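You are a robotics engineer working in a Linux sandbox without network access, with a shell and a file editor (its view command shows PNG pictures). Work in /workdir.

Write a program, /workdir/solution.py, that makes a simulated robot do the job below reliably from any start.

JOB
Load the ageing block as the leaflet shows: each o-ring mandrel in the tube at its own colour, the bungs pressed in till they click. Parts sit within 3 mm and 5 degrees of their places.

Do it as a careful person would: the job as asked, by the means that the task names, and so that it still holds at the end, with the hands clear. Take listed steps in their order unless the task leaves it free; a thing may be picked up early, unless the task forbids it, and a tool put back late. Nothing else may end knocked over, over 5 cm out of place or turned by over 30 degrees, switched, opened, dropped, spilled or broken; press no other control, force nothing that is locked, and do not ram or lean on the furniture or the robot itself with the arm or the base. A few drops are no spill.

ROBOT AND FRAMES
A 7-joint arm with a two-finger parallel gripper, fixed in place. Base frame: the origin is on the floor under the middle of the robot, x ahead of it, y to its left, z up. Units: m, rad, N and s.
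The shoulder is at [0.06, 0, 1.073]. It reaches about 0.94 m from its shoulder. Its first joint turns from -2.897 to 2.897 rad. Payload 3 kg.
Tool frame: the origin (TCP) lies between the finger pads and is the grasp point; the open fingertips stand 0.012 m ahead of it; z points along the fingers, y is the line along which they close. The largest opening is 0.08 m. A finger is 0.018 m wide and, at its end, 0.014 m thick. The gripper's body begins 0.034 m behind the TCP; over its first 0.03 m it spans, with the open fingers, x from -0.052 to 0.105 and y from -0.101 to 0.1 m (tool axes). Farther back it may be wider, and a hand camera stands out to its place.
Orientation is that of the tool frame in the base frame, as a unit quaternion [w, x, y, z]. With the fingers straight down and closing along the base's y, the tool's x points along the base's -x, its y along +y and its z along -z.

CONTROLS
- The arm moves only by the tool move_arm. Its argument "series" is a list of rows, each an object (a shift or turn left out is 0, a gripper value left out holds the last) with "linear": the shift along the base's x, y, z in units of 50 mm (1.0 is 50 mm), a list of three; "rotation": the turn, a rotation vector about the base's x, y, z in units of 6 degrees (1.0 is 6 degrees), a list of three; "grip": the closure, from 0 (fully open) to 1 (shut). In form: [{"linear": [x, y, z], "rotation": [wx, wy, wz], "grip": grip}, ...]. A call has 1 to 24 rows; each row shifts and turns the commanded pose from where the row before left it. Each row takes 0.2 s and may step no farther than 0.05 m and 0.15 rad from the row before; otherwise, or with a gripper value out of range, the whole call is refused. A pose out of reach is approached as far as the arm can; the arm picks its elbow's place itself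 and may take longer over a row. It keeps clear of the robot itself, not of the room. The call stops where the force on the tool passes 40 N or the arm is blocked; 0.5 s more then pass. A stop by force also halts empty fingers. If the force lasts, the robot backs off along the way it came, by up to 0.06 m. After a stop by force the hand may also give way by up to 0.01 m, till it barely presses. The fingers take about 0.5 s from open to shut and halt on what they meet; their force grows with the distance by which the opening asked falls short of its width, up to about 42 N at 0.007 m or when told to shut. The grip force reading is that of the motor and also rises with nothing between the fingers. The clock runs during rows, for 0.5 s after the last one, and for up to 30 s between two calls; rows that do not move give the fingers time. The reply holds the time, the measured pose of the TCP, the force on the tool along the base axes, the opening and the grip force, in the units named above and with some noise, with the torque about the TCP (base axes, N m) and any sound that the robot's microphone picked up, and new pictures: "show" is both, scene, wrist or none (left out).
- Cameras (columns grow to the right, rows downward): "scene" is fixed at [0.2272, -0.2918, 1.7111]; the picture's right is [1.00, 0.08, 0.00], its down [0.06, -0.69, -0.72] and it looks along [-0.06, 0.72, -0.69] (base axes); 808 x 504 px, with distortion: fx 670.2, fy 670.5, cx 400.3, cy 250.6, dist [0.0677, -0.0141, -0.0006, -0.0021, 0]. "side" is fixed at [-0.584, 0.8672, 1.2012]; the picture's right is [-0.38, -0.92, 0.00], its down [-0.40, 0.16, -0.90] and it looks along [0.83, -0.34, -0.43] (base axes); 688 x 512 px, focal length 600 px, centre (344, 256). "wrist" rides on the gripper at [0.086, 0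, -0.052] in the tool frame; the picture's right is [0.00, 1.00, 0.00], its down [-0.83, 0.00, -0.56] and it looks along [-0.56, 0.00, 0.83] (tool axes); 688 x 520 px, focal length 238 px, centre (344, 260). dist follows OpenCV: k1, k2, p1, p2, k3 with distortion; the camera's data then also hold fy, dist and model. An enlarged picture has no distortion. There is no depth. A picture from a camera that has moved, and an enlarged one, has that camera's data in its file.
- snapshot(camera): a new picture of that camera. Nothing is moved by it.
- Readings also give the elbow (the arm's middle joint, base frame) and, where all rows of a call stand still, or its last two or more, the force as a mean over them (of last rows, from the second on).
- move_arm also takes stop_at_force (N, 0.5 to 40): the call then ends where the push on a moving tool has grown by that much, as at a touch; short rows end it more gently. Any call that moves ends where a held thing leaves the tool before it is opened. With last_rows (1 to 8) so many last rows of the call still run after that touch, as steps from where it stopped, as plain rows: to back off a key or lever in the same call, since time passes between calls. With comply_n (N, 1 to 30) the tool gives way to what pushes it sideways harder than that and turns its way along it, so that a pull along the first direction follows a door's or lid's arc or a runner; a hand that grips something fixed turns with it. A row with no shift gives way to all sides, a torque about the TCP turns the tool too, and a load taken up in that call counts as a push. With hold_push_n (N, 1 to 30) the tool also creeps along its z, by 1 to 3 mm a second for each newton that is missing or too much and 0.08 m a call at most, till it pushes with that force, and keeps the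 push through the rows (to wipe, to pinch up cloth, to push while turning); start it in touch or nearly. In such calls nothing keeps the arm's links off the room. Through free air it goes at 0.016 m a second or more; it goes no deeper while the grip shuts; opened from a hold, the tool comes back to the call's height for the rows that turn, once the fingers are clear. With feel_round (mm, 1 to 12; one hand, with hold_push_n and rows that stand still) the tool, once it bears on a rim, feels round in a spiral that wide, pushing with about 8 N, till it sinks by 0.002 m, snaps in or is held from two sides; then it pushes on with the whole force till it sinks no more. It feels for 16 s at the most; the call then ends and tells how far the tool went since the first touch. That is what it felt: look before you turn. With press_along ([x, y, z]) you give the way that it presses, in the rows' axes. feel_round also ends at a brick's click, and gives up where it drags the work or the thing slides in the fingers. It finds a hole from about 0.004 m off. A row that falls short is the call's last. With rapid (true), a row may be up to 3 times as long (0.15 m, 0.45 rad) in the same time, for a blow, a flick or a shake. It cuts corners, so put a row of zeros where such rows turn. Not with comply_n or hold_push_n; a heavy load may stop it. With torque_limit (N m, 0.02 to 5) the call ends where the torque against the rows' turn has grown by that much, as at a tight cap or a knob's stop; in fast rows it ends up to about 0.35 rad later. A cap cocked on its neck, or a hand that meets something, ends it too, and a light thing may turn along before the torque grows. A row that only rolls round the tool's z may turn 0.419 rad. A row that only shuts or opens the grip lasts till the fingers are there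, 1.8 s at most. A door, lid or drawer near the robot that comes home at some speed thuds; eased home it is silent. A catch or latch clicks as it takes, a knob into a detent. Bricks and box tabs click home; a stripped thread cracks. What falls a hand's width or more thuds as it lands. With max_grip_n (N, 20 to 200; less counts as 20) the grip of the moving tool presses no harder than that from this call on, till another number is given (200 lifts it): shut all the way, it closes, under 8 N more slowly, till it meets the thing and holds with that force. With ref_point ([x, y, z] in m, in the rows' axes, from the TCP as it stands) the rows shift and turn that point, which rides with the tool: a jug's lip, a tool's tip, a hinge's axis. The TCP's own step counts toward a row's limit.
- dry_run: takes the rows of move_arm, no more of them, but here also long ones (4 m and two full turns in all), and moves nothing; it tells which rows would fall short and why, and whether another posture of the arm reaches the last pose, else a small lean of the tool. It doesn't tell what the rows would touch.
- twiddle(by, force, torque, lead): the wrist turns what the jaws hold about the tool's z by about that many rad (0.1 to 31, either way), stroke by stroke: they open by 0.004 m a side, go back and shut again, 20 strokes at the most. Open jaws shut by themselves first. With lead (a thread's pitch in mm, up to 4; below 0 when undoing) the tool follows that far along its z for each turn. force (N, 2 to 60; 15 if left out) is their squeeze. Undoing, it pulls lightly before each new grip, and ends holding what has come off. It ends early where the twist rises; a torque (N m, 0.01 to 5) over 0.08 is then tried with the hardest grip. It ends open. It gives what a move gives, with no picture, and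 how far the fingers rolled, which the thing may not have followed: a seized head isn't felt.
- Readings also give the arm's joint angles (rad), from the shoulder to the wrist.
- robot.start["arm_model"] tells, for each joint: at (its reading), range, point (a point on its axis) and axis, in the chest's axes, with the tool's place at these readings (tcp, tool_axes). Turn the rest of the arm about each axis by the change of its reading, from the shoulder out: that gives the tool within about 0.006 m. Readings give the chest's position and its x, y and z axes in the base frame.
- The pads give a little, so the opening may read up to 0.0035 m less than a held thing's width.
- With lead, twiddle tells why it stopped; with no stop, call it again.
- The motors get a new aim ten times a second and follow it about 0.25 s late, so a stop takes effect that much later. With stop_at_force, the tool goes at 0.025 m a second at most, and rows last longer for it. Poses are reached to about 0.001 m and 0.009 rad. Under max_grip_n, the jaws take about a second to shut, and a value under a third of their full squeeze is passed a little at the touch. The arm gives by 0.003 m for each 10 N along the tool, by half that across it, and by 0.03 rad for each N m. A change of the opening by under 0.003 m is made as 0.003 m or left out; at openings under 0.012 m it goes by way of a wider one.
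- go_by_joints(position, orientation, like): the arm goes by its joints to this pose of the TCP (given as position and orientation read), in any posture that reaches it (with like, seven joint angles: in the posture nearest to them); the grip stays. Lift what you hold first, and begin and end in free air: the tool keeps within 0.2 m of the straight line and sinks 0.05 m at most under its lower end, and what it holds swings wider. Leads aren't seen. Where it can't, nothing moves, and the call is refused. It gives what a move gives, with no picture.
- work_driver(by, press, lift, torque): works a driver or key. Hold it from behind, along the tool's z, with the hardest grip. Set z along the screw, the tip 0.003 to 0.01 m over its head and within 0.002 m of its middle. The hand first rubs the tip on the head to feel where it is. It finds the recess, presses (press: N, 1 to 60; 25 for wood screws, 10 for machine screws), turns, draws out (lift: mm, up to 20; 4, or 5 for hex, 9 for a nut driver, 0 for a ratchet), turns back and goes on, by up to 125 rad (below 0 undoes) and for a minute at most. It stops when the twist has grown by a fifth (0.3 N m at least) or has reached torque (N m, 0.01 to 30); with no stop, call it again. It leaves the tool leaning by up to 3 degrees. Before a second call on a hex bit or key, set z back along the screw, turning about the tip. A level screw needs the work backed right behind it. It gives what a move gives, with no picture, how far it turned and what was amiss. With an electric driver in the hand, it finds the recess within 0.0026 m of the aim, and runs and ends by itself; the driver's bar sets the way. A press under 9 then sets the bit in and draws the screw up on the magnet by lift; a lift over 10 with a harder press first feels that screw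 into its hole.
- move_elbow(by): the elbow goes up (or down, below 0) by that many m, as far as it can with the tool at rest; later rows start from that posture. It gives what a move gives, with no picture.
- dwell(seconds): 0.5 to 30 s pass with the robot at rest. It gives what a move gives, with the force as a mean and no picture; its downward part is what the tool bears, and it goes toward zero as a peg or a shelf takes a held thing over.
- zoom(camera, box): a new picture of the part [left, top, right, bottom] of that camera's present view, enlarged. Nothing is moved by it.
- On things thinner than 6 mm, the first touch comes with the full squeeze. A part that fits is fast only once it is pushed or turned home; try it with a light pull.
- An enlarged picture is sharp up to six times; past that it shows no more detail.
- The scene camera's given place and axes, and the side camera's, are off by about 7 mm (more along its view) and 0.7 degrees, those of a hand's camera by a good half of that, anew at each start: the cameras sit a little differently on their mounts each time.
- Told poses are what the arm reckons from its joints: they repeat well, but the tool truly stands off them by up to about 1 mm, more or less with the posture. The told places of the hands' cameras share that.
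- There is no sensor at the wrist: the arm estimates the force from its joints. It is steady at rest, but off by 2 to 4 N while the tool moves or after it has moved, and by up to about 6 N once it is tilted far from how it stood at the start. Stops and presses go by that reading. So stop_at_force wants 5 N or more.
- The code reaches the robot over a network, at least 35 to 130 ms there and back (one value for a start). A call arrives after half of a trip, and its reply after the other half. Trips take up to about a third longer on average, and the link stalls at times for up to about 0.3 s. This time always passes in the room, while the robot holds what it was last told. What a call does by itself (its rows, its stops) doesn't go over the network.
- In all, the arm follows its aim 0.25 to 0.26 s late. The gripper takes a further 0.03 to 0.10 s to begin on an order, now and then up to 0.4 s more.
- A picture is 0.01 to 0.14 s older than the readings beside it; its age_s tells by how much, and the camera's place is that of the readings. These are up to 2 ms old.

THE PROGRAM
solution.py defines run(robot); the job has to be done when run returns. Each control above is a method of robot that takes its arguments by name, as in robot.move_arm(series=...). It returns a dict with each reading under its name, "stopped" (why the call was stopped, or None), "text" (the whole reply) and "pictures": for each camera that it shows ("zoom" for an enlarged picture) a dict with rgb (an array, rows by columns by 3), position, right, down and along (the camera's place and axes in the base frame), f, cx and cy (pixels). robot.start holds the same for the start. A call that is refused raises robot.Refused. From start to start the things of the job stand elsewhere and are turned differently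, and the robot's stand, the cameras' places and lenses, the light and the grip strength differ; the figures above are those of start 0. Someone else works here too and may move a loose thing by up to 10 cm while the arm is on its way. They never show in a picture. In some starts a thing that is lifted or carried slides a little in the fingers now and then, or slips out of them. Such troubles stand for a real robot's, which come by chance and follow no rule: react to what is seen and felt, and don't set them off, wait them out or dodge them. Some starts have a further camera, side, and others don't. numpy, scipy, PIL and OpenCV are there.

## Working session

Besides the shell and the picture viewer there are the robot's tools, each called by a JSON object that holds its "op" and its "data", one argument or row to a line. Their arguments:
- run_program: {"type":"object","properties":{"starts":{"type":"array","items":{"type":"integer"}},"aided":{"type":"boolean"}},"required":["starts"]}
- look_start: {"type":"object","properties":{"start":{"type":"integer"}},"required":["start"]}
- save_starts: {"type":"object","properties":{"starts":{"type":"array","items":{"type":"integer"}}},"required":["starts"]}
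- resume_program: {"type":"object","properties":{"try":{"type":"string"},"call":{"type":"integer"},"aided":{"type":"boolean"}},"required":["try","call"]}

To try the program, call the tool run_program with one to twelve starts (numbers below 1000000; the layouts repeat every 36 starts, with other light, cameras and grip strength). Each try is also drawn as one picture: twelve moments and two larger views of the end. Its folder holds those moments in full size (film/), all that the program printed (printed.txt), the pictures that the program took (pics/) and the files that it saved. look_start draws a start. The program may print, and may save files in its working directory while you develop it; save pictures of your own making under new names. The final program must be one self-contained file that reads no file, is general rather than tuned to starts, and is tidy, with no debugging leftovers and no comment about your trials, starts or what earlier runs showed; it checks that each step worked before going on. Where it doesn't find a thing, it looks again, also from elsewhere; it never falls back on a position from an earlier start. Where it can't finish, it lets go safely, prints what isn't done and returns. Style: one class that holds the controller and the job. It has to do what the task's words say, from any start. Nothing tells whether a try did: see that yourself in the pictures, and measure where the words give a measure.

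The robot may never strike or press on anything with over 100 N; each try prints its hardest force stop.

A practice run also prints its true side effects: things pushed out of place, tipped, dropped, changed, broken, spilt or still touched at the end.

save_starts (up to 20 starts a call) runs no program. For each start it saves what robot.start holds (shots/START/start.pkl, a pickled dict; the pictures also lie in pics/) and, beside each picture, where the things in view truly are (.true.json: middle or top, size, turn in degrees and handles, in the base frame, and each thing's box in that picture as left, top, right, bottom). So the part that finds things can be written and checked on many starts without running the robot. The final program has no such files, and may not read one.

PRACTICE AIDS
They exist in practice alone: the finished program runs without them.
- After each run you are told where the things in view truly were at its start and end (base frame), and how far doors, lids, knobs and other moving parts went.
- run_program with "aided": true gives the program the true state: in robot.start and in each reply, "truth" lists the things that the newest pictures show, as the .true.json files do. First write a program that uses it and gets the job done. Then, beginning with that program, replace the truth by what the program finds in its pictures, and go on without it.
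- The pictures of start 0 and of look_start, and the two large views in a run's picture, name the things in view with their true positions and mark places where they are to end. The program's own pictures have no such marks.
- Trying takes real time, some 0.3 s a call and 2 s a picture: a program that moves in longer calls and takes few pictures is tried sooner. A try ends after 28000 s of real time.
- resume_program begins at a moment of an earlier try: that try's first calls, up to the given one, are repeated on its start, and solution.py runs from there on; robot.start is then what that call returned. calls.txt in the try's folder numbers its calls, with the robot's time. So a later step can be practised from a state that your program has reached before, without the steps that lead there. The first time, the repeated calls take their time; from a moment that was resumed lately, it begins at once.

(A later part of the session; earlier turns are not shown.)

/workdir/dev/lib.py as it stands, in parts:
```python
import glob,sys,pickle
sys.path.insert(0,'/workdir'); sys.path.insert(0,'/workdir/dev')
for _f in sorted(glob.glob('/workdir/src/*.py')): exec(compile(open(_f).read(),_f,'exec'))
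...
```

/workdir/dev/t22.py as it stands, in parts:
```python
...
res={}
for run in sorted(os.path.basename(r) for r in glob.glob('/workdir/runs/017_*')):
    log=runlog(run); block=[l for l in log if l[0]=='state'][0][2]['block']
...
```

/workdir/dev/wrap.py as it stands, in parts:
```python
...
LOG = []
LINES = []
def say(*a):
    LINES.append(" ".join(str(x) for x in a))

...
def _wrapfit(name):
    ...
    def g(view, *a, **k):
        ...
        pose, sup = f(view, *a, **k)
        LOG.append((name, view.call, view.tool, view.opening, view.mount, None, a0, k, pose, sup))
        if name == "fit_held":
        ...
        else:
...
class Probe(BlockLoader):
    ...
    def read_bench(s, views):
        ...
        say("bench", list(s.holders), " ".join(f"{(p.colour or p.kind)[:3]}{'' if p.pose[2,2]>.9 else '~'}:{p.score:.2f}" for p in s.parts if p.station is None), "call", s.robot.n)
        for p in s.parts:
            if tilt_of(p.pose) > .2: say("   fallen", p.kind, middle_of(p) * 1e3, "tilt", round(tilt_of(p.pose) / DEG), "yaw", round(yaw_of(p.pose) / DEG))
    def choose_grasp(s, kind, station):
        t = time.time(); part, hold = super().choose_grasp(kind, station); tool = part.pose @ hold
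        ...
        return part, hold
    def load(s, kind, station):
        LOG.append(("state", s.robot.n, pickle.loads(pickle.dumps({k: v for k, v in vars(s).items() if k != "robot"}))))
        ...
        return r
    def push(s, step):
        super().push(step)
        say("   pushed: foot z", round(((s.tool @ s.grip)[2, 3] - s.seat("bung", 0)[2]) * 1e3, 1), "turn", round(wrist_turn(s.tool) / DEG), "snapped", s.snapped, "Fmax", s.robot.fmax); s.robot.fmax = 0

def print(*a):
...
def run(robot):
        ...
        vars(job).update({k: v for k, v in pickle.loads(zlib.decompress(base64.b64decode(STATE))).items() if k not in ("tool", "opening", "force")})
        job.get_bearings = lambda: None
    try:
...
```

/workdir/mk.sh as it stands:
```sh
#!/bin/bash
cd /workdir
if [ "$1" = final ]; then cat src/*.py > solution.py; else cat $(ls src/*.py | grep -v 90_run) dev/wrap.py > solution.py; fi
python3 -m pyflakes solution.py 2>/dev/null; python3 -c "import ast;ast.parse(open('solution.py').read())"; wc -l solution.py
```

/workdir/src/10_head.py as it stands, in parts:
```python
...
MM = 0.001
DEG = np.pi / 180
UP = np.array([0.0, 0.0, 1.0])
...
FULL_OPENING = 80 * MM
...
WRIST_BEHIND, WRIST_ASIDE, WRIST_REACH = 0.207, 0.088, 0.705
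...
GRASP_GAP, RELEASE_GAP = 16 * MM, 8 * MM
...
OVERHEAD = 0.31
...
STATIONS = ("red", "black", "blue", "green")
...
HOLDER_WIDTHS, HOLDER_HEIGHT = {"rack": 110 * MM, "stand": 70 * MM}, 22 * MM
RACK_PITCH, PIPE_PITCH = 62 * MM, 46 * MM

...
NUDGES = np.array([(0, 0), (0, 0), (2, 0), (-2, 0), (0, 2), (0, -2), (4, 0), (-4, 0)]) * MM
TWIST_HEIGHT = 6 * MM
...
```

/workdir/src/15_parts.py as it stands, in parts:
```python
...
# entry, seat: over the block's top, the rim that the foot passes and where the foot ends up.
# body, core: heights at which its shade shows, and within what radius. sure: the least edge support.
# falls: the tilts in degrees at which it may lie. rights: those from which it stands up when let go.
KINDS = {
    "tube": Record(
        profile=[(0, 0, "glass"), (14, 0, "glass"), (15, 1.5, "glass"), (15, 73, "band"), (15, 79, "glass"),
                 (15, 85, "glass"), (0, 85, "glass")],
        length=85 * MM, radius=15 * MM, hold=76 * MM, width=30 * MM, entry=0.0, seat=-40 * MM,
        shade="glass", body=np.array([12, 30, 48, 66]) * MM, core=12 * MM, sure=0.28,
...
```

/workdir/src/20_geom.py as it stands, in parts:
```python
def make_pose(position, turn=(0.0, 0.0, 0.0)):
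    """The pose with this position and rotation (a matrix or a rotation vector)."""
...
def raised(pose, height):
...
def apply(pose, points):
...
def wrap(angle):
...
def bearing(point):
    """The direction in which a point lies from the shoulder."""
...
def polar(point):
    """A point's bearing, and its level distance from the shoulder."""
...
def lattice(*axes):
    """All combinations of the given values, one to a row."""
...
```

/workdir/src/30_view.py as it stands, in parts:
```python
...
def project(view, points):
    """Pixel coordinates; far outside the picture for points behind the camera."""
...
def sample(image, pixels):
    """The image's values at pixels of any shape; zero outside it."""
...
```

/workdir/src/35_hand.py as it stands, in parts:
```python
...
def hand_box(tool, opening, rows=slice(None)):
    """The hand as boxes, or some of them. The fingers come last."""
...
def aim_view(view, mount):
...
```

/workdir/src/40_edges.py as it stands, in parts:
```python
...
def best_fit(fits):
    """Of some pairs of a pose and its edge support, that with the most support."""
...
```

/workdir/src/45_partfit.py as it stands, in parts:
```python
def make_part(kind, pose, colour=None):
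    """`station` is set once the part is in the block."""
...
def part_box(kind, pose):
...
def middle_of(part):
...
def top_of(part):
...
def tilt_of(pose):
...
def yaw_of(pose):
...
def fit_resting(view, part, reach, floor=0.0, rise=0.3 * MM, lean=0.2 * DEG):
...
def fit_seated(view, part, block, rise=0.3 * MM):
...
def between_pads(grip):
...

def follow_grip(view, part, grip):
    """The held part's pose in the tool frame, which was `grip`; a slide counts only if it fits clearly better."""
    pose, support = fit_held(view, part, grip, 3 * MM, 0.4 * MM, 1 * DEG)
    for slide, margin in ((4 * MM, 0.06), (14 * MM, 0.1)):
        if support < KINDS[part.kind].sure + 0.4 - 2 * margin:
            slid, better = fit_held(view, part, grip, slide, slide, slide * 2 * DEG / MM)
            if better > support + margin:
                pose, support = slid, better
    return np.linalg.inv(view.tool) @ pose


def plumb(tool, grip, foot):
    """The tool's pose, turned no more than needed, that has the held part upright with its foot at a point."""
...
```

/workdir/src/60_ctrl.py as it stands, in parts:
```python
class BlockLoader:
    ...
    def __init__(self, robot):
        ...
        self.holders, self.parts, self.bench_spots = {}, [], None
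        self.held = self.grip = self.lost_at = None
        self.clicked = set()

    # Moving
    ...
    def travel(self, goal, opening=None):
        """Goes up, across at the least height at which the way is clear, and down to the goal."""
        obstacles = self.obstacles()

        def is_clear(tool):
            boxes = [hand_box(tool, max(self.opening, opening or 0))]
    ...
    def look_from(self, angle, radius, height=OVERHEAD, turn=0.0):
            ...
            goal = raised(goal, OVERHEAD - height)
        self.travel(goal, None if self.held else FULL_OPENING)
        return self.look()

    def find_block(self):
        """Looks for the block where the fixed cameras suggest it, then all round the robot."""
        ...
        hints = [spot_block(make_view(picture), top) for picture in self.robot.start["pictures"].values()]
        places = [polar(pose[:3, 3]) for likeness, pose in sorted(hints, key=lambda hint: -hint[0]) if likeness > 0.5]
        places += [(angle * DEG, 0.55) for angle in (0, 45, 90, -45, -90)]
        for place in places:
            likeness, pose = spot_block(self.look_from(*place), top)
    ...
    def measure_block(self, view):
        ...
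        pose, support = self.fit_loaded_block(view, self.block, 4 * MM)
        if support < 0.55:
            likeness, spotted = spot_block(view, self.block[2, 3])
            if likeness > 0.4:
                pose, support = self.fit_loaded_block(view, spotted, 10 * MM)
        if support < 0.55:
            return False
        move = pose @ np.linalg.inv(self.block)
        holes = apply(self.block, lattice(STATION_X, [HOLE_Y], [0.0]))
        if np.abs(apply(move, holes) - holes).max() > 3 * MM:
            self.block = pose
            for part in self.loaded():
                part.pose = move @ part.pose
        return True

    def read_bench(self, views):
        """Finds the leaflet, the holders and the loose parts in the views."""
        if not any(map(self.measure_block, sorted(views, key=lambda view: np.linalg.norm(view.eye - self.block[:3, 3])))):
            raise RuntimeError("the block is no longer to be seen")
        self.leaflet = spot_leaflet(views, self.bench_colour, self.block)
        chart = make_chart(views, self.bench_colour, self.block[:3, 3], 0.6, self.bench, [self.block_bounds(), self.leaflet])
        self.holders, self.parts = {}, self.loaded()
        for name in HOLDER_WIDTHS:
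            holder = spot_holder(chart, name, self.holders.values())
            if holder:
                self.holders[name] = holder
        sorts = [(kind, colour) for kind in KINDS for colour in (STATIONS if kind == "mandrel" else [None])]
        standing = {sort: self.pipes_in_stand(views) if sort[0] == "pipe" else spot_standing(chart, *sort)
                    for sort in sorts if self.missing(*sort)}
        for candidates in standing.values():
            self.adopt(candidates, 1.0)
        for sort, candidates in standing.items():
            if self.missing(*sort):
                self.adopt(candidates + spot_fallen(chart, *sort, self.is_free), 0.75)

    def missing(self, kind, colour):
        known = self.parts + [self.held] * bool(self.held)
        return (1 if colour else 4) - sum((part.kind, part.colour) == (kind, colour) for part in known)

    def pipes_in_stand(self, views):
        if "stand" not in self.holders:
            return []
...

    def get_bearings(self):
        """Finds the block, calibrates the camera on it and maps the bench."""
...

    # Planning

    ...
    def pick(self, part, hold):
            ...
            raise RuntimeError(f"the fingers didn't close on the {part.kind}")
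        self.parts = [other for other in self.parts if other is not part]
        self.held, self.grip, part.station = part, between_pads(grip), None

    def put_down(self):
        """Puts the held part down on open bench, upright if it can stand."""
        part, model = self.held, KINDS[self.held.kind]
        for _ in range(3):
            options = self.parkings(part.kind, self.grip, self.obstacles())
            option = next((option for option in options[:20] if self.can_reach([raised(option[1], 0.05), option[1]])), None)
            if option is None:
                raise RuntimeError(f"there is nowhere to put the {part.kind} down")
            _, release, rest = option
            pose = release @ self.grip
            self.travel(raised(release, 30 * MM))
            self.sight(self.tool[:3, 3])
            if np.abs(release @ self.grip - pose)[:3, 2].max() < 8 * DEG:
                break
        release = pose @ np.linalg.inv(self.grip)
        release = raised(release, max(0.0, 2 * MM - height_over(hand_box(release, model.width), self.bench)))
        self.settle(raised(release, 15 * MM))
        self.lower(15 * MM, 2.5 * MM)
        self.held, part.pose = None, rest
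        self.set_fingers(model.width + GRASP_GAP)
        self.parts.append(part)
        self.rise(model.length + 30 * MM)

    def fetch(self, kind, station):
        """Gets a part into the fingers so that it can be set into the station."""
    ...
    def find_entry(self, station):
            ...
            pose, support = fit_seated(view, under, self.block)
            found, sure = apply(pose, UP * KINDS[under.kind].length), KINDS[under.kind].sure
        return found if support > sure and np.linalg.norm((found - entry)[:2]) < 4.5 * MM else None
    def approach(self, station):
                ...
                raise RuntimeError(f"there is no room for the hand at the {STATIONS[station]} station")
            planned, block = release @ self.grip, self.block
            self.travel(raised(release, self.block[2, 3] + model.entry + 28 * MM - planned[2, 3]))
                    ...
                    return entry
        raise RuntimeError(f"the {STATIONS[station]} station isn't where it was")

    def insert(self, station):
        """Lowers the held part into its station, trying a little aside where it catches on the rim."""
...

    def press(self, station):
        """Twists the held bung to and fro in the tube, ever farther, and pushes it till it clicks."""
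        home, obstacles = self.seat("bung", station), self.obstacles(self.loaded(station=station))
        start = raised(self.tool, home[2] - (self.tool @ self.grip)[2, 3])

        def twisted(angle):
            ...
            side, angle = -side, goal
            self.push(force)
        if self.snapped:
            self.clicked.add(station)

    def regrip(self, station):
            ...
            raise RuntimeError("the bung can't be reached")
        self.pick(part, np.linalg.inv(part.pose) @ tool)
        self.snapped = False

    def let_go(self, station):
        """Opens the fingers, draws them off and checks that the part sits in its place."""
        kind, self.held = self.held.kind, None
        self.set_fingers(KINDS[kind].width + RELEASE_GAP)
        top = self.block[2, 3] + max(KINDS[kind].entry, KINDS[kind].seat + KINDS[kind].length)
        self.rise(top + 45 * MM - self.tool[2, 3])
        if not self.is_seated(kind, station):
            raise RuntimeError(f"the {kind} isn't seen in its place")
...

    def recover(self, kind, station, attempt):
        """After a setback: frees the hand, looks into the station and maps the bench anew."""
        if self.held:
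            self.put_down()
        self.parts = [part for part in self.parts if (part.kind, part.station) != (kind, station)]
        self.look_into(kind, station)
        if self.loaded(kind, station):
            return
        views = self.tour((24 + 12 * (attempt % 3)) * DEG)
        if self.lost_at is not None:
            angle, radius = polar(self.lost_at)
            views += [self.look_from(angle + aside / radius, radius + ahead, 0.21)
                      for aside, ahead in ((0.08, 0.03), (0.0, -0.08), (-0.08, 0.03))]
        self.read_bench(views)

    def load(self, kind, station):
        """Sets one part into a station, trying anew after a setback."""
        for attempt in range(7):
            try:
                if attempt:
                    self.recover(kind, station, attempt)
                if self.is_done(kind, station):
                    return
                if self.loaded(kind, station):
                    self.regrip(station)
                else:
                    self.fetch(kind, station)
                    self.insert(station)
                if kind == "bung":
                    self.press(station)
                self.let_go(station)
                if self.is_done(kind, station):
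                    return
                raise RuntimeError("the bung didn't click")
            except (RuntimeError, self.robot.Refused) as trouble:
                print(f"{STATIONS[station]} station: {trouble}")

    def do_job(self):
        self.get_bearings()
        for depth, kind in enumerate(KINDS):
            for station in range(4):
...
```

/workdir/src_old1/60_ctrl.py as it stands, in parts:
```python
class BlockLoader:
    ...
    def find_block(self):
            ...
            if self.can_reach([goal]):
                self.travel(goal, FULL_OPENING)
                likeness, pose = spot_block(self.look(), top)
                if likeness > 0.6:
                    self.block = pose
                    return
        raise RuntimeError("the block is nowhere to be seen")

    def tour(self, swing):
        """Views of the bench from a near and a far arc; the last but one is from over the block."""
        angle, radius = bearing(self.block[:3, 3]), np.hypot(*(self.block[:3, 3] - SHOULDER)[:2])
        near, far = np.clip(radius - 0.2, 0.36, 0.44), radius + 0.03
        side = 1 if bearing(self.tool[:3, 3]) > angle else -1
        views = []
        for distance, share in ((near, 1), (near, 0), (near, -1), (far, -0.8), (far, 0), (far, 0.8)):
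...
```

```bash
cd /workdir && rm -rf src_old2 && cp -r src src_old2 && python3 - <<'E'
import re
def sub(p,a,b,count=1):
    s=open(p).read(); assert a in s,(p,a); open(p,'w').write(s.replace(a,b) if count==0 else s.replace(a,b,count))
def between(p,a,b,new):
    s=open(p).read(); i=s.index(a); j=s.index(b,i) if b else len(s); open(p,'w').write(s[:i]+new+s[j:])
p='src/15_parts.py'
s=open(p).read(); s=re.sub(r', sure=0\.\d+,',',',s); s=s.replace("within what radius. sure: the least edge support.","within what radius.")
s+='''
# The least edge support for a part seen from afar, from close by and in its seat; and by how much
# another pose in the fingers has to fit better to count as a slide.
SURE = {
    "tube": Record(afar=0.3, close=0.28, seated=0.3, slid=0.1),
    "mandrel": Record(afar=0.5, close=0.45, seated=0.27, slid=0.06),
    "bung": Record(afar=0.66, close=0.55, seated=0.5, slid=0.15),
    "pipe": Record(afar=0.36, close=0.5, seated=0.45, slid=0.1),
}
'''
open(p,'w').write(s)

between('src/45_partfit.py','def follow_grip','def plumb','''def follow_grip(view, part, grip):
    """The held part's pose in the tool frame, which was `grip`; a slide counts only if it fits clearly better."""
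    fits = [fit_held(view, part, grip, 3 * MM, 0.4 * MM, 1 * DEG)]
    for slide, doubt in ((4 * MM, 0.0), (14 * MM, 0.03)):
        pose, support = fit_held(view, part, grip, slide, slide, slide * 2 * DEG / MM)
        fits.append((pose, support - SURE[part.kind].slid - doubt))
    return np.linalg.inv(view.tool) @ best_fit(fits)[0]


''')

p='src/60_ctrl.py'
sub(p,'''        self.held = self.grip = self.lost_at = None
''','''        self.held = self.grip = self.lost_at = None
        self.leads, self.dead_ends = [], []
''')
sub(p,'''        obstacles = self.obstacles()

        def is_clear(tool):''','''        obstacles, opening = self.obstacles(), None if self.held else opening

        def is_clear(tool):''')
sub(p,'''        self.travel(goal, None if self.held else FULL_OPENING)
        return self.look()
''','''        self.travel(goal, FULL_OPENING)
        return self.look()

    def circle(self, point):
        """Takes the camera round a point, close by; yields at each stop."""
        obstacles = self.obstacles()
        for turn in np.array([0, 65, -65]) * DEG:
            goals = [facing(point + UP * height, turn, lean * DEG) for height in (0.11, 0.15, 0.2) for lean in (5, 25)]
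            goal = next((goal for goal in goals if pose_cost(goal, FULL_OPENING, obstacles, self.bench) < np.inf), None)
            if goal is not None:
                self.travel(goal, FULL_OPENING)
                yield
''')
between(p,'''        if support < 0.55:
            return False
        move = pose''','    def missing(','''        if support < 0.55:
            return False
        for part in self.loaded():
            part.pose = pose @ np.linalg.inv(self.block) @ part.pose
        self.block = pose
        return True

    def read_bench(self, views):
        """Finds the leaflet, the holders and the standing parts in the views; notes leads to the other parts."""
        views = sorted(views, key=lambda view: np.linalg.norm(view.eye - self.block[:3, 3]))
        further = (self.look() for _ in self.circle(self.block_bounds().pose[:3, 3] + UP * 0.06))
        if not any(map(self.measure_block, itertools.chain(views, further))):
            raise RuntimeError("the block is no longer to be seen")
        self.leaflet = spot_leaflet(views, self.bench_colour, self.block)
        chart = make_chart(views, self.bench_colour, self.block[:3, 3], 0.6, self.bench, [self.block_bounds(), self.leaflet])
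        self.parts, found = self.loaded(), {}
        for name in HOLDER_WIDTHS:
            holder = spot_holder(chart, name, found.values()) or self.holders.get(name)
            if holder:
                found[name] = holder
        self.holders = found
        standing = [part for sort in self.missing() for part in self.spot_upright(chart, *sort)]
        self.adopt(part for part in standing if part.score > SURE[part.kind].afar and not self.is_dead_end(middle_of(part)))
        fallen = [part for sort in self.missing() for part in spot_fallen(chart, *sort, self.is_free)]
        self.leads = sorted(standing + fallen, key=lambda part: -part.score / SURE[part.kind].close)

    def search(self):
        """Looks closely at the leads, then where a part was lost and on top of things, till none is missing."""
        def places():
            for lead in self.leads:
                if (lead.kind, lead.colour) in self.missing() and self.is_free(middle_of(lead)):
                    yield np.array([*middle_of(lead)[:2], self.bench])

        tops = [apply(box.pose, UP * HOLDER_HEIGHT) for box in self.holders.values()]
        tops += list(apply(self.block, lattice([-60 * MM, 60 * MM], [0], [0])))
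        lost = [] if self.lost_at is None else [np.array([*self.lost_at[:2], self.bench])]
        seen = []
        fresh = (place for place in places() if not self.is_dead_end(place)
                 and all(np.linalg.norm(place - other) > 40 * MM for other in seen))
        for place in itertools.chain(itertools.islice(fresh, 4), lost, tops):
            if not self.missing():
                break
            seen.append(place)
            if not self.inspect(place):
                self.dead_ends.append(place)

    def is_dead_end(self, point):
        return any(np.linalg.norm((point - other)[:2]) < 15 * MM for other in self.dead_ends)

    def inspect(self, point):
        """Looks from close by for missing parts that rest near a point, on its level; returns whether it found one."""
        views = [self.zoom(point + UP * 20 * MM, 80 * MM) for _ in self.circle(point)]
        screens = [self.leaflet] + [self.block_bounds()] * bool(point[2] < self.block[2, 3] - 1 * MM)
        chart, count = make_chart(views, self.bench_colour, point, 0.1, point[2], screens), len(self.parts)
        for sort in self.missing() if views else []:
            parts = self.spot_upright(chart, *sort) + spot_fallen(chart, *sort, self.is_free)
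            parts = sorted((part for part in parts if self.is_free(middle_of(part))), key=lambda part: -part.score)[:6]
            for part in parts:
                fits = [fit_resting(view, part, 2 * MM, self.floor_of(part)) for view in views]
                part.pose, part.score = best_fit(fits)[0], np.median([support for _, support in fits])
            self.adopt(part for part in parts if part.score > SURE[part.kind].close)
        return len(self.parts) > count

''')
between(p,'    def missing(','    def get_bearings','''    def missing(self):
        """The sorts, each a kind and a colour, of which not all parts are known."""
        known = [(part.kind, part.colour) for part in self.parts + [self.held] * bool(self.held)]
        sorts = [(kind, colour) for kind in KINDS for colour in (STATIONS if kind == "mandrel" else [None])]
        return [sort for sort in sorts if known.count(sort) < (1 if sort[1] else 4)]

    def spot_upright(self, chart, kind, colour):
        """The upright parts of a sort that a chart's views suggest. A pipe stands nowhere but in the stand."""
        if kind != "pipe":
            return spot_standing(chart, kind, colour)
        feet = lattice(*[[-PIPE_PITCH / 2, PIPE_PITCH / 2]] * 2, [5 * MM])
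        return [confirm_part(chart.views, make_part(kind, make_pose(foot)), 4.5 * MM, self.bench + HOLDER_HEIGHT)
                for foot in (apply(self.holders["stand"].pose, feet) if "stand" in self.holders else [])]

    def is_free(self, point):
        """Whether a point is within reach, and no known part, the block or the leaflet is there."""
        return (stretch(facing(point)) < WRIST_REACH + 0.17
                and min(box_distance(box, point) for box in (block_box(self.block), self.leaflet)) > 3 * MM
                and all(box_distance(part_box(part.kind, part.pose), point).min() > 3 * MM for part in self.parts))

    def adopt(self, candidates):
        """Adds the best of the candidates to the known parts, as long as such parts are missing."""
        for part in sorted(candidates, key=lambda part: -part.score):
            if (part.kind, part.colour) in self.missing() and self.is_free(middle_of(part)):
                if part.kind == "tube" and self.floor_of(part):
                    part.pose[2, 3] = self.bench + RACK_FLOOR
                self.parts.append(part)

    def forget(self, part):
        self.parts = [other for other in self.parts if other is not part]

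    def floor_of(self, part):
        """The height up to which a part is hidden in its holder; zero outside one."""
        holder = self.holders.get({"tube": "rack", "pipe": "stand"}.get(part.kind))
        inside = holder and tilt_of(part.pose) < 10 * DEG and box_distance(holder, part.pose[:3, 3] + UP * 5 * MM) < 1 * MM
        return self.bench + HOLDER_HEIGHT if inside else 0.0

''')
between(p,'    def get_bearings','    # Planning','''    def get_bearings(self, attempt):
        """Finds the block, calibrates the camera on it and maps the bench."""
        self.find_block(use_hints=attempt < 2)
        views = self.tour((30 + 8 * attempt) * DEG)
        self.bench_colour = bench_colour(views, self.block)
        self.leaflet = spot_leaflet(views, self.bench_colour, self.block)
        self.calibrate_camera()
        for view in views:
            aim_view(view, self.mount)
        self.read_bench(views)
        feet = np.array([[*pose[:2, 3], self.bench] for pose in [self.block] + [part.pose for part in self.parts]])
        self.bench_spots = (feet[:, None] + feet).reshape(-1, 3) / 2
        self.search()

    def check_bench(self, view):
        """Raises where the view shows bare bench in the place of a known thing."""
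        bare = shade_map(view, self.bench_colour, "bench") * open_pixels(view, [self.block_bounds(), self.leaflet])

        def is_gone(points):
            return np.linalg.norm(points[0] - view.eye) < 0.4 and sample(bare, project(view, points)).mean() > 0.6

        for name, box in self.holders.items():
            if is_gone(apply(box.pose, lattice(*[[-0.01, 0.01]] * 2, [HOLDER_HEIGHT]))):
                del self.holders[name]
                raise RuntimeError(f"the {name} isn't where it was")
        for part in self.parts:
            if part.station is None and part.kind != "pipe" and is_gone(apply(part.pose, KINDS[part.kind].body[:, None] * UP)):
                raise RuntimeError(f"a {part.kind} isn't where it was")

    def measure(self, part, reach):
        """Measures a part from close by."""
        view = self.zoom(middle_of(part), KINDS[part.kind].length / 2 + 20 * MM)
        if part.station is None:
            pose, support = fit_resting(view, part, reach, self.floor_of(part), 0.7 * MM)
        else:
            pose, support = fit_seated(view, part, self.block, 0.9 * MM)
        if support < SURE[part.kind].close:
            self.lost_at = middle_of(part)
            self.dead_ends.append(self.lost_at)
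            raise RuntimeError(f"the {part.kind} isn't where it was")
        part.pose = pose

    def is_seated(self, kind, station):
        """Looks from where the hand is whether a part is in its place, and if so takes it as loaded.

        A bung counts as soon as it stands in the tube's mouth.
        """
        model, proud = KINDS[kind], 6 * MM * (kind == "bung" and station not in self.clicked)
        part = make_part(kind, make_pose(self.seat(kind, station) + UP * proud), STATIONS[station] if kind == "mandrel" else None)
        view = self.zoom(top_of(part) - UP * 20 * MM, 45 * MM)
        pose, support = fit_seated(view, part, self.block, 2 * MM + proud)
        offset = (pose - part.pose)[:3, 3]
        if support < SURE[kind].seated or np.hypot(*offset[:2]) > 6 * MM or abs(offset[2]) > 3 * MM + proud:
            return False
        part.pose = make_pose([*apply(pose, UP * model.length)[:2], (pose if proud else part.pose)[2, 3]])
        part.station = station
        self.parts.append(part)
        return True

''')
sub(p,'''    def find_block(self):''','''    def find_block(self, use_hints):''')
sub(p,'''        places = [polar(pose[:3, 3]) for likeness, pose in sorted(hints, key=lambda hint: -hint[0]) if likeness > 0.5]
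''','''        places = [polar(pose[:3, 3]) for likeness, pose in sorted(hints, key=lambda hint: -hint[0])
                  if use_hints and likeness > 0.5]
''')
sub(p,'''        self.parts = [other for other in self.parts if other is not part]
        self.held, self.grip, part.station''','''        self.forget(part)
        self.held, self.grip, part.station''')
between(p,'    def put_down','    def fetch','''    def put_down(self):
        """Puts the held part back where it stood or, if it was picked up lying, down on open bench."""
        part, model = self.held, KINDS[self.held.kind]
        for _ in range(3):
            back = [(part.pose @ np.linalg.inv(self.grip), part.pose)]
            others = [option[1:] for option in self.parkings(part.kind, self.grip, self.obstacles())[:20]]
            options = back + others if tilt_of(part.pose) < 5 * DEG else others + back
            release, rest = next((option for option in options if self.can_reach([raised(option[0], 0.05), option[0]])), back[0])
            pose = release @ self.grip
            self.travel(raised(release, 40 * MM))
            self.sight(self.tool[:3, 3])
            if np.abs(release @ self.grip - pose)[:3, 2].max() < 8 * DEG:
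                break
        release = pose @ np.linalg.inv(self.grip)
        release = raised(release, max(0.0, 2 * MM - height_over(hand_box(release, model.width), self.bench)))
        self.settle(raised(release, 25 * MM))
        self.lower(25 * MM, 2.5 * MM)
        self.held, part.pose = None, rest
        self.set_fingers(model.width + GRASP_GAP)
        self.parts.append(part)
        self.rise(model.length + 30 * MM)

''')
sub(p,"apply(pose, UP * KINDS[under.kind].length), KINDS[under.kind].sure","apply(pose, UP * KINDS[under.kind].length), SURE[under.kind].seated")
between(p,'            planned, block = release','        raise RuntimeError(f"the {STATIONS[station]} station isn','''            planned = (release @ self.grip)[:3, 3]
            self.travel(raised(release, self.block[2, 3] + model.entry + 28 * MM - planned[2]))
            self.measure_block(self.look())
            if np.linalg.norm(self.seat(kind, station) - planned) < 5 * MM:
                entry = self.find_entry(station)
                if entry is not None and tilt_of(release @ self.grip) < 8 * DEG:
                    return entry
''')
between(p,'    def insert','    def press','''    def over_seat(self, station):
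        """Where the held part's foot is, from its seat."""
        return (self.tool @ self.grip)[:3, 3] - self.seat(self.held.kind, station)

    def is_in(self, station):
        """Whether the held part's foot has passed the opening that it goes into."""
        model, offset = KINDS[self.held.kind], self.over_seat(station)
        return np.hypot(*offset[:2]) < 8 * MM and offset[2] < model.entry - model.seat - 1.8 * MM

    def insert(self, station):
        """Lowers the held part into its station, trying a little aside where it catches on the rim."""
        kind, entry = self.held.kind, self.approach(station)
        for nudge in NUDGES:
            self.glide(line(self.tool, plumb(self.tool, self.grip, entry + UP * 7 * MM), 10 * MM))
            self.sight(entry)
            yaw = yaw_of(self.tool @ self.grip)
            self.settle(plumb(self.tool, self.grip, entry + UP * 5 * MM + apply(make_pose([0, 0, 0], UP * yaw), [*nudge, 0])))
            release = self.release_pose(kind, station, self.grip, yaw)[2, 3]
            self.lower(self.tool[2, 3] - release + {"mandrel": 0.0, "bung": -TWIST_HEIGHT}.get(kind, 3 * MM), 2.5 * MM)
            if kind == "bung" and not self.is_in(station):
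                self.push(8)
            if self.is_in(station) if kind == "bung" else self.tool[2, 3] - release < 3 * MM:
                return
            self.rise(max(entry[2] + 7 * MM - (self.tool @ self.grip)[2, 3], 5 * MM))
        raise RuntimeError(f"the {kind} won't go in")

''')
sub(p,'''        home, obstacles = self.seat("bung", station), self.obstacles(self.loaded(station=station))
        start = raised(self.tool, home[2] - (self.tool @ self.grip)[2, 3])
''','''        if self.over_seat(station)[2] > TWIST_HEIGHT + 2 * MM or self.force[2] > 5:
            self.push(28)
        start, obstacles = raised(self.tool, -self.over_seat(station)[2]), self.obstacles(self.loaded(station=station))
''')
sub(p,'''            self.push(force)
        if self.snapped:
            self.clicked.add(station)
''','''            self.push(force)
''')
sub(p,'''        self.pick(part, np.linalg.inv(part.pose) @ tool)
        self.snapped = False
''','''        self.pick(part, np.linalg.inv(part.pose) @ tool)
''')
sub(p,'''        self.forget(part)
        self.held, self.grip, part.station = part, between_pads(grip), None
''','''        self.forget(part)
        self.held, self.grip, self.snapped, part.station = part, between_pads(grip), False, None
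''')
sub(p,'''        kind, self.held = self.held.kind, None
        self.set_fingers(KINDS[kind].width + RELEASE_GAP)
''','''        kind, self.held = self.held.kind, None
        if kind == "bung" and self.snapped:
            self.clicked.add(station)
        self.set_fingers(KINDS[kind].width + RELEASE_GAP)
''')
between(p,'    def recover',None,'''    def recover(self, kind, station, attempt):
        """After a setback: looks into the station and maps the bench anew, every other time with an empty hand."""
        if self.held and self.is_in(station):
            self.let_go(station)
        elif self.held and attempt % 2 == 0:
            self.put_down()
        if not self.held:
            for part in self.loaded(kind, station):
                self.forget(part)
            for _ in self.circle(self.seat("bung", station)):
                self.measure_block(self.look())
                if self.is_seated(kind, station):
                    return
        views = self.tour((24 + 12 * (attempt % 3)) * DEG)
        if self.lost_at is not None:
            angle, radius = polar(self.lost_at)
            views += [self.look_from(angle + aside / radius, radius + ahead, 0.21)
                      for aside, ahead in ((0.08, 0.03), (0.0, -0.08), (-0.08, 0.03))]
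        self.read_bench(views)
        self.search()

    def load(self, attempt, kind, station):
        """Sets one part into a station."""
        if attempt:
            self.recover(kind, station, attempt)
        if self.is_done(kind, station):
            return
        if self.loaded(kind, station):
            self.regrip(station)
        elif not self.held:
            self.fetch(kind, station)
        if not self.is_in(station):
            self.insert(station)
        if kind == "bung":
            self.press(station)
        self.let_go(station)
        if not self.is_done(kind, station):
            raise RuntimeError("the bung didn't click")

    def free_hand(self, attempt, station):
        if self.held and self.is_in(station):
            self.let_go(station)
        elif self.held:
            self.put_down()

    def withdraw(self, attempt):
        self.travel(raised(self.tool, max(self.bench + OVERHEAD - self.tool[2, 3] - 0.05 * attempt, 0.0)), FULL_OPENING)

    def persist(self, tries, step, *arguments):
        """Tries a step, which is told the attempt's number, till it works; returns whether it did."""
        for attempt in range(tries):
            try:
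                step(attempt, *arguments)
                return True
            except (RuntimeError, self.robot.Refused) as trouble:
                print(f"Setback: {trouble}.")
        return False

    def do_job(self):
        """Works through the leaflet's steps; a station whose step can't be done is left as it is from then on."""
        undone = {}
        if self.persist(4, self.get_bearings):
            for kind, station in itertools.product(KINDS, range(4)):
                if station not in undone and (self.held or not self.persist(7, self.load, kind, station)):
                    undone[station] = kind
                    self.persist(3, self.free_hand, station)
        else:
            undone = dict.fromkeys(range(4), "tube")
        self.persist(3, self.withdraw)
        for station, kind in undone.items():
            print(f"Not done: the {STATIONS[station]} station, from its {kind} on.")
''')
sub(p,'''        if self.held and self.is_in(station):
            self.let_go(station)
        elif self.held and attempt % 2 == 0:
            self.put_down()
        if not self.held:''','''        if self.held and (self.is_in(station) or attempt % 2 == 0):
            self.free_hand(attempt, station)
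        if not self.held:''')
sub('src/10_head.py','RACK_PITCH, PIPE_PITCH = 62 * MM, 46 * MM','RACK_PITCH, RACK_FLOOR, PIPE_PITCH = 62 * MM, 4 * MM, 46 * MM')
E
grep -n "\.sure\|look_into\|holder_of\|pipes_in_stand" src/*.py dev/wrap.py
```

```text
(no output)
```

```bash
cd /workdir && cat > dev/ed.py <<'E'
def sub(p,a,b):
    p='/workdir/'+p; s=open(p).read(); assert s.count(a)==1,(p,a,s.count(a)); open(p,'w').write(s.replace(a,b))
def between(p,a,b,new):
    p='/workdir/'+p; s=open(p).read(); assert s.count(a)==1,(p,a,s.count(a)); i=s.index(a); j=s.index(b,i) if b else len(s); open(p,'w').write(s[:i]+new+s[j:])
C='src/60_ctrl.py'
E
python3 - <<'E'
import sys; sys.path.insert(0,'/workdir/dev')
from ed import *
sub(C,'self.circle(self.block_bounds().pose[:3, 3] + UP * 0.06)','self.circle(self.block[:3, 3] + UP * 0.06)')
sub(C,'''        if kind != "pipe":
            return spot_standing(chart, kind, colour)
''','''        if kind != "pipe":
            parts = spot_standing(chart, kind, colour)
            for part in filter(self.floor_of, parts):
                part.pose[2, 3] = self.bench + RACK_FLOOR
            return parts
''')
sub(C,'''                if part.kind == "tube" and self.floor_of(part):
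                    part.pose[2, 3] = self.bench + RACK_FLOOR
''','')
sub(C,'fit_resting(view, part, 2 * MM, self.floor_of(part)) for','fit_resting(view, part, 3 * MM, self.floor_of(part)) for')
between(C,'    def search(self):','    def is_dead_end','''    def search(self):
        """Looks closely at the best leads, then where a part was lost and on top of things, till none is missing."""
        leads = (np.array([*middle_of(lead)[:2], self.bench]) for lead in self.leads
                 if (lead.kind, lead.colour) in self.missing() and self.is_free(middle_of(lead))
                 and not self.is_dead_end(middle_of(lead)))
        lost = [] if self.lost_at is None else [np.array([*self.lost_at[:2], self.bench])]
        tops = [apply(box.pose, UP * HOLDER_HEIGHT) for box in self.holders.values()]
        tops += list(apply(self.block, lattice([-60 * MM, 60 * MM], [0], [0])))
        for place in itertools.chain(itertools.islice(leads, 2), lost, itertools.islice(leads, 2), tops):
            if not self.missing():
                break
            self.dead_ends = [other for other in self.dead_ends if np.linalg.norm(other - place) > 50 * MM]
            if not self.inspect(place):
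                self.dead_ends.append(place)

''')
sub(C,"np.linalg.norm((point - other)[:2]) < 15 * MM for other in self.dead_ends","np.linalg.norm((point - other)[:2]) < 25 * MM for other in self.dead_ends")
between(C,'    def withdraw','    def persist','''    def withdraw(self, attempt):
        self.look_from(bearing(self.tool[:3, 3]), 0.45 - 0.05 * attempt)

''')
W='dev/wrap.py'
between(W,'    def load(s, kind, station):','    def insert','''    def load(s, attempt, kind, station):
        LOG.append(("state", s.robot.n, pickle.loads(pickle.dumps({k: v for k, v in vars(s).items() if k != "robot"})), kind, station, attempt))
        s.now = (kind, station)
        super().load(attempt, kind, station)
    def approach(s, station):
        s.dropping = DROP.pop(s.now, None)
        return super().approach(station)
    def glide(s, poses, opening=None, from_row=0):
        if getattr(s, "dropping", None) is not None and s.held:
            k, s.dropping = min(max(2, int(len(poses) * s.dropping)), 23), None
            w = KINDS[s.held.kind].width; kind = s.held.kind; s.held = None
            s.follow(poses[:k + 1], w + 8 * MM, k - 1)
            s.lost_at = s.tool[:3, 3]; say("DROPPED at", s.lost_at * 1e3)
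            raise RuntimeError(f"the {kind} was dropped for the test")
        super().glide(poses, opening, from_row)
    def inspect(s, point):
        n = s.robot.n; t = time.time(); st = pickle.loads(pickle.dumps({k: v for k, v in vars(s).items() if k != "robot"}))
        say("inspect", point * 1e3, "missing", s.missing()); MUTE.append(1)
        try: r = super().inspect(point)
        finally: MUTE.pop()
        LOG.append(("inspect", [l[1] for l in LOG if l[0] == "view" and l[1] > n], st, point, s.robot.truth))
        say("   ->", r, "calls", n, s.robot.n, "s", round(time.time() - t))
        return r
    def adopt(s, candidates):
        n = len(s.parts); super().adopt(candidates)
        if MUTE:
            for p in s.parts[n:]: say("   found", p.kind, p.colour, round(p.score, 2), middle_of(p) * 1e3, "tilt", round(tilt_of(p.pose) / DEG), "yaw", round(yaw_of(p.pose) / DEG))
''')
sub(W,'''        LOG.append((name, view.call,''','''        if MUTE: return pose, sup
        LOG.append((name, view.call,''')
sub(W,'LINES = []','LINES = []\nMUTE = []\nDROP = {}')
sub(W,'''        for p in s.parts:
            if tilt_of(p.pose) > .2: say("   fallen", p.kind, middle_of(p) * 1e3, "tilt", round(tilt_of(p.pose) / DEG), "yaw", round(yaw_of(p.pose) / DEG))
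''','''        for p in [p for p in s.leads if (p.kind, p.colour) in s.missing() and s.is_free(middle_of(p))][:4]: say("   lead", p.kind, round(p.score, 2), middle_of(p) * 1e3, "tilt", round(tilt_of(p.pose) / DEG), "yaw", round(yaw_of(p.pose) / DEG))
''')
sub(W,'job.get_bearings = lambda: None','job.get_bearings = lambda attempt: None')
sub(W,'''    def push(s, step):
        super().push(step)
        say("   pushed: foot z",''','''    def push(s, step):
        super().push(step)
        say("   pushed", step, "foot z",''')
E
./mk.sh
```

```text
1851 solution.py
```

```bash
cd /workdir && cat > mk.sh <<'E'
#!/bin/bash
cd /workdir
if [ "$1" = final ]; then cat src/*.py > solution.py; else cat $(ls src/*.py | grep -v 90_run) dev/wrap.py $@ > solution.py; fi
python3 -m pyflakes solution.py 2>/dev/null; python3 -c "import ast;ast.parse(open('solution.py').read())"; wc -l solution.py
E
cat > dev/x_drop.py <<'E'


def EXPERIMENT(job):
    rng = np.random.default_rng(int(abs(job.robot.start["pictures"]["scene"]["position"][0]) * 1e6))
    for kind in KINDS:
        DROP[(kind, int(rng.integers(4)))] = rng.uniform(0.2, 0.55)
    say(DROP)
    job.do_job()
E
./mk.sh dev/x_drop.py
```

```text
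1859 solution.py
```

{"op": "run_program", "data": {
  "starts": [1,3,6,9],
  "aided": true
}}

```text
start 1: the program ran to its end; ended at 1484 s after 955 calls; force stops 0; side effects: none; picture: runs/018_start1/film.png
truly, at the start (base frame, m): ageing block middle [0.256, 0.603, 0.757], turned -40.0 degrees; ageing tube middle [-0.061, 0.652, 0.772], turned 7.0 degrees; ageing tube middle [0.047, 0.599, 0.772], turned 59.0 degrees; ageing tube middle [0.002, 0.779, 0.776], turned 61.0 degrees; ageing tube middle [0.094, 0.776, 0.772], turned 129.0 degrees; o-ring mandrel middle [0.41, 0.512, 0.762], turned 118.0 degrees; o-ring mandrel middle [0.179, 0.432, 0.762], turned -51.0 degrees; o-ring mandrel middle [0.452, 0.439, 0.762], turned -21.0 degrees; o-ring mandrel middle [0.292, 0.323, 0.762], turned 9.0 degrees; vent pipe middle [0.269, 0.414, 0.766], turned 44.0 degrees; vent pipe middle [0.301, 0.381, 0.766], turned 44.0 degrees; vent pipe middle [0.302, 0.446, 0.766], turned 44.0 degrees; vent pipe middle [0.334, 0.413, 0.766], turned 44.0 degrees; bored bung middle [0.174, 0.516, 0.742], turned 101.0 degrees; bored bung middle [0.129, 0.462, 0.742], turned 102.0 degrees; bored bung middle [0.242, 0.463, 0.742], turned -164.0 degrees
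truly, at the end (base frame, m): ageing block middle [0.256, 0.603, 0.757], turned -40.0 degrees; ageing tube middle [0.196, 0.665, 0.787], turned -33.0 degrees; ageing tube middle [0.089, 0.662, 0.745], turned 161.0 degrees; ageing tube middle [0.284, 0.592, 0.787], turned 61.0 degrees; ageing tube middle [0.24, 0.628, 0.787], turned 129.0 degrees; o-ring mandrel middle [0.406, 0.399, 0.762], turned 98.0 degrees; o-ring mandrel middle [0.179, 0.432, 0.762], turned -51.0 degrees; o-ring mandrel middle [0.453, 0.441, 0.762], turned -122.0 degrees; o-ring mandrel middle [0.292, 0.323, 0.762], turned 9.0 degrees; vent pipe middle [0.269, 0.414, 0.766], turned 44.0 degrees; vent pipe middle [0.301, 0.381, 0.766], turned 44.0 degrees; vent pipe middle [0.302, 0.446, 0.766], turned 44.0 degrees; vent pipe middle [0.334, 0.413, 0.766], turned 44.0 degrees; bored bung middle [0.174, 0.516, 0.742], turned 101.0 degrees; bored bung middle [0.129, 0.462, 0.742], turned 102.0 degrees; bored bung middle [0.242, 0.463, 0.742], turned -164.0 degrees
[574] Setback: 4449 is not a number from 0 to 520.
[594] Setback: no mandrel can be reached.
[730] Setback: there is no room for the hand at the blue station.
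[803] Setback: 817 is not a number from 0 to 520.
[860] Setback: the blue station isn't where it was.
[934] Setback: 733 is not a number from 0 to 520.
[936] Setback: 2379 is not a number from 0 to 520.
[938] Setback: 2825 is not a number from 0 to 520.
[940] Not done: the green station, from its tube on.
[940] Not done: the red station, from its mandrel on.
[940] Not done: the black station, from its mandrel on.
[940] Not done: the blue station, from its mandrel on.
loaded 3 clicked 0 calls 940 real 1413

start 3: the program ran to its end; ended at 2089 s after 1294 calls; force stops 0; side effects: none; picture: runs/018_start3/film.png
truly, at the start (base frame, m): ageing block middle [0.635, 0.273, 0.757], turned -42.0 degrees; ageing tube middle [0.491, 0.429, 0.772], turned -129.0 degrees; ageing tube middle [0.429, 0.437, 0.772], turned 116.0 degrees; ageing tube middle [0.421, 0.526, 0.772], turned 91.0 degrees; ageing tube middle [0.622, 0.461, 0.776], turned 4.0 degrees; o-ring mandrel middle [0.635, 0.092, 0.762], turned -174.0 degrees; o-ring mandrel middle [0.583, -0.059, 0.762], turned -2.0 degrees; o-ring mandrel middle [0.672, 0.042, 0.762], turned -160.0 degrees; o-ring mandrel middle [0.495, -0.033, 0.762], turned 11.0 degrees; vent pipe middle [0.509, 0.108, 0.766], turned -2.0 degrees; vent pipe middle [0.508, 0.062, 0.766], turned -2.0 degrees; vent pipe middle [0.555, 0.106, 0.766], turned -2.0 degrees; vent pipe middle [0.554, 0.06, 0.766], turned -2.0 degrees; bored bung middle [0.416, 0.305, 0.742], turned 2.0 degrees; bored bung middle [0.47, 0.337, 0.742], turned 9.0 degrees; bored bung middle [0.456, 0.242, 0.742], turned -175.0 degrees
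truly, at the end (base frame, m): ageing block middle [0.635, 0.273, 0.757], turned -42.0 degrees; ageing tube middle [0.662, 0.26, 0.787], turned 161.0 degrees; ageing tube middle [0.62, 0.299, 0.787], turned 76.0 degrees; ageing tube middle [0.704, 0.222, 0.787], turned -164.0 degrees; ageing tube middle [0.578, 0.337, 0.787], turned 4.0 degrees; o-ring mandrel middle [0.635, 0.093, 0.762], turned 143.0 degrees; o-ring mandrel middle [0.583, -0.059, 0.762], turned 39.0 degrees; o-ring mandrel middle [0.672, 0.045, 0.762], turned -165.0 degrees; o-ring mandrel middle [0.518, 0.004, 0.741], turned -33.0 degrees; vent pipe middle [0.509, 0.108, 0.766], turned -2.0 degrees; vent pipe middle [0.508, 0.062, 0.766], turned -2.0 degrees; vent pipe middle [0.555, 0.106, 0.766], turned -2.0 degrees; vent pipe middle [0.554, 0.06, 0.766], turned -2.0 degrees; bored bung middle [0.416, 0.305, 0.742], turned 2.0 degrees; bored bung middle [0.47, 0.337, 0.742], turned 9.0 degrees; bored bung middle [0.456, 0.242, 0.742], turned -175.0 degrees
[1061] Setback: the blue station isn't where it was.
[1080] Setback: the mandrel was dropped for the test.
[1115] Setback: no mandrel can be reached.
[1151] Setback: no mandrel can be reached.
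[1186] Setback: no mandrel can be reached.
[1221] Setback: no mandrel can be reached.
[1257] Setback: no mandrel can be reached.
[1292] Setback: no mandrel can be reached.
[1294] Not done: the red station, from its mandrel on.
[1294] Not done: the black station, from its mandrel on.
[1294] Not done: the blue station, from its mandrel on.
[1294] Not done: the green station, from its mandrel on.
loaded 4 clicked 0 calls 1294 real 2140

start 6: the program ran to its end; ended at 2732 s after 1478 calls; force stops 7, the hardest at 96 N; side effects: ab rings3 on the floor; picture: runs/018_start6/film.png
truly, at the start (base frame, m): ageing block middle [0.581, 0.424, 0.757], turned 148.0 degrees; ageing tube middle [0.264, 0.487, 0.772], turned -85.0 degrees; ageing tube middle [0.215, 0.43, 0.772], turned 13.0 degrees; ageing tube middle [0.285, 0.711, 0.772], turned 167.0 degrees; ageing tube middle [0.373, 0.648, 0.776], turned 63.0 degrees; o-ring mandrel middle [0.696, 0.248, 0.762], turned 74.0 degrees; o-ring mandrel middle [0.65, 0.207, 0.762], turned 106.0 degrees; o-ring mandrel middle [0.646, 0.104, 0.762], turned 54.0 degrees; o-ring mandrel middle [0.631, 0.012, 0.762], turned -101.0 degrees; vent pipe middle [0.51, 0.19, 0.766], turned 61.0 degrees; vent pipe middle [0.55, 0.167, 0.766], turned 61.0 degrees; vent pipe middle [0.533, 0.23, 0.766], turned 61.0 degrees; vent pipe middle [0.573, 0.207, 0.766], turned 61.0 degrees; bored bung middle [0.318, 0.382, 0.742], turned -28.0 degrees; bored bung middle [0.436, 0.54, 0.742], turned -175.0 degrees; bored bung middle [0.427, 0.351, 0.742], turned -144.0 degrees
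truly, at the end (base frame, m): ageing block middle [0.581, 0.424, 0.757], turned 148.0 degrees; ageing tube middle [0.552, 0.432, 0.787], turned -155.0 degrees; ageing tube middle [0.648, 0.371, 0.787], turned -17.0 degrees; ageing tube middle [0.6, 0.402, 0.787], turned 97.0 degrees; ageing tube middle [0.504, 0.462, 0.787], turned 102.0 degrees; o-ring mandrel middle [0.695, 0.248, 0.762], turned -11.0 degrees; o-ring mandrel middle [0.615, 0.228, 0.741], turned 58.0 degrees; o-ring mandrel middle [0.646, 0.105, 0.762], turned 23.0 degrees; o-ring mandrel middle [0.62, -0.038, 0.011], turned 28.0 degrees; vent pipe middle [0.51, 0.19, 0.766], turned 61.0 degrees; vent pipe middle [0.55, 0.167, 0.766], turned 61.0 degrees; vent pipe middle [0.533, 0.23, 0.766], turned 61.0 degrees; vent pipe middle [0.573, 0.207, 0.766], turned 61.0 degrees; bored bung middle [0.318, 0.382, 0.742], turned -28.0 degrees; bored bung middle [0.436, 0.54, 0.742], turned -175.0 degrees; bored bung middle [0.427, 0.351, 0.742], turned -144.0 degrees
[1093] Setback: the blue station isn't where it was.
[1113] Setback: the mandrel was dropped for the test.
[1166] Setback: stopped in row 14: the force on the tool passed its limit at 54 N (the readings are from after the stop); the commanded pose is now the measured one.
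[1258] Setback: no mandrel is to be seen.
[1312] Setback: stopped in row 14: the force on the tool passed its limit at 48 N (the readings are from after the stop); the commanded pose is now the measured one.
[1384] Setback: no mandrel is to be seen.
[1422] Setback: stopped in row 13: the force on the tool passed its limit at 96 N (the readings are from after the stop); the commanded pose is now the measured one.
[1476] Setback: stopped in row 14: the force on the tool passed its limit at 47 N (the readings are from after the stop); the commanded pose is now the measured one.
[1478] Not done: the red station, from its mandrel on.
[1478] Not done: the black station, from its mandrel on.
[1478] Not done: the blue station, from its mandrel on.
[1478] Not done: the green station, from its mandrel on.
loaded 4 clicked 0 calls 1478 real 2543

start 9: the program ran to its end; ended at 3314 s after 1722 calls; force stops 7, the hardest at 86 N; side effects: none; picture: runs/018_start9/film.png
truly, at the start (base frame, m): ageing block middle [0.632, 0.249, 0.757], turned -118.0 degrees; ageing tube middle [0.458, 0.514, 0.772], turned -28.0 degrees; ageing tube middle [0.494, 0.346, 0.772], turned -132.0 degrees; ageing tube middle [0.645, 0.642, 0.772], turned -14.0 degrees; ageing tube middle [0.591, 0.432, 0.776], turned 6.0 degrees; o-ring mandrel middle [0.466, -0.03, 0.762], turned 66.0 degrees; o-ring mandrel middle [0.422, 0.066, 0.762], turned -81.0 degrees; o-ring mandrel middle [0.527, -0.056, 0.762], turned 127.0 degrees; o-ring mandrel middle [0.476, -0.119, 0.762], turned -165.0 degrees; vent pipe middle [0.592, 0.066, 0.766], turned -13.0 degrees; vent pipe middle [0.582, 0.022, 0.766], turned -13.0 degrees; vent pipe middle [0.637, 0.056, 0.766],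 turned -13.0 degrees; vent pipe middle [0.627, 0.011, 0.766], turned -13.0 degrees; bored bung middle [0.499, 0.26, 0.742], turned 150.0 degrees; bored bung middle [0.433, 0.32, 0.742], turned 170.0 degrees; bored bung middle [0.51, 0.094, 0.742], turned -1.0 degrees
truly, at the end (base frame, m): ageing block middle [0.632, 0.249, 0.757], turned -118.0 degrees; ageing tube middle [0.627, 0.219, 0.787], turned -66.0 degrees; ageing tube middle [0.653, 0.27, 0.787], turned -152.0 degrees; ageing tube middle [0.6, 0.169, 0.787], turned -49.0 degrees; ageing tube middle [0.679, 0.321, 0.787], turned -44.0 degrees; o-ring mandrel middle [0.464, -0.032, 0.762], turned 54.0 degrees; o-ring mandrel middle [0.451, 0.108, 0.741], turned 114.0 degrees; o-ring mandrel middle [0.422, 0.067, 0.762], turned -79.0 degrees; o-ring mandrel middle [0.48, -0.119, 0.741], turned -89.0 degrees; vent pipe middle [0.592, 0.066, 0.766], turned -13.0 degrees; vent pipe middle [0.582, 0.022, 0.766], turned -13.0 degrees; vent pipe middle [0.637, 0.056, 0.766], turned -13.0 degrees; vent pipe middle [0.627, 0.011, 0.766], turned -13.0 degrees; bored bung middle [0.499, 0.26, 0.742], turned 150.0 degrees; bored bung middle [0.433, 0.32, 0.742], turned 170.0 degrees; bored bung middle [0.513, 0.094, 0.742], turned -5.0 degrees
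[1311] Setback: stopped in row 10: the force on the tool passed its limit at 47 N (the readings are from after the stop); the commanded pose is now the measured one.
[1334] Setback: the green station isn't where it was.
[1354] Setback: stopped in row 18: the force on the tool passed its limit at 86 N (the readings are from after the stop); the commanded pose is now the measured one.
[1440] Setback: no mandrel is to be seen.
[1526] Setback: no mandrel is to be seen.
[1613] Setback: no mandrel is to be seen.
[1690] Setback: no mandrel is to be seen.
[1720] Setback: stopped in row 16: the force on the tool passed its limit at 40 N (the readings are from after the stop); the commanded pose is now the measured one.
[1722] Not done: the red station, from its mandrel on.
[1722] Not done: the black station, from its mandrel on.
[1722] Not done: the blue station, from its mandrel on.
[1722] Not done: the green station, from its mandrel on.
loaded 4 clicked 0 calls 1722 real 3074
```

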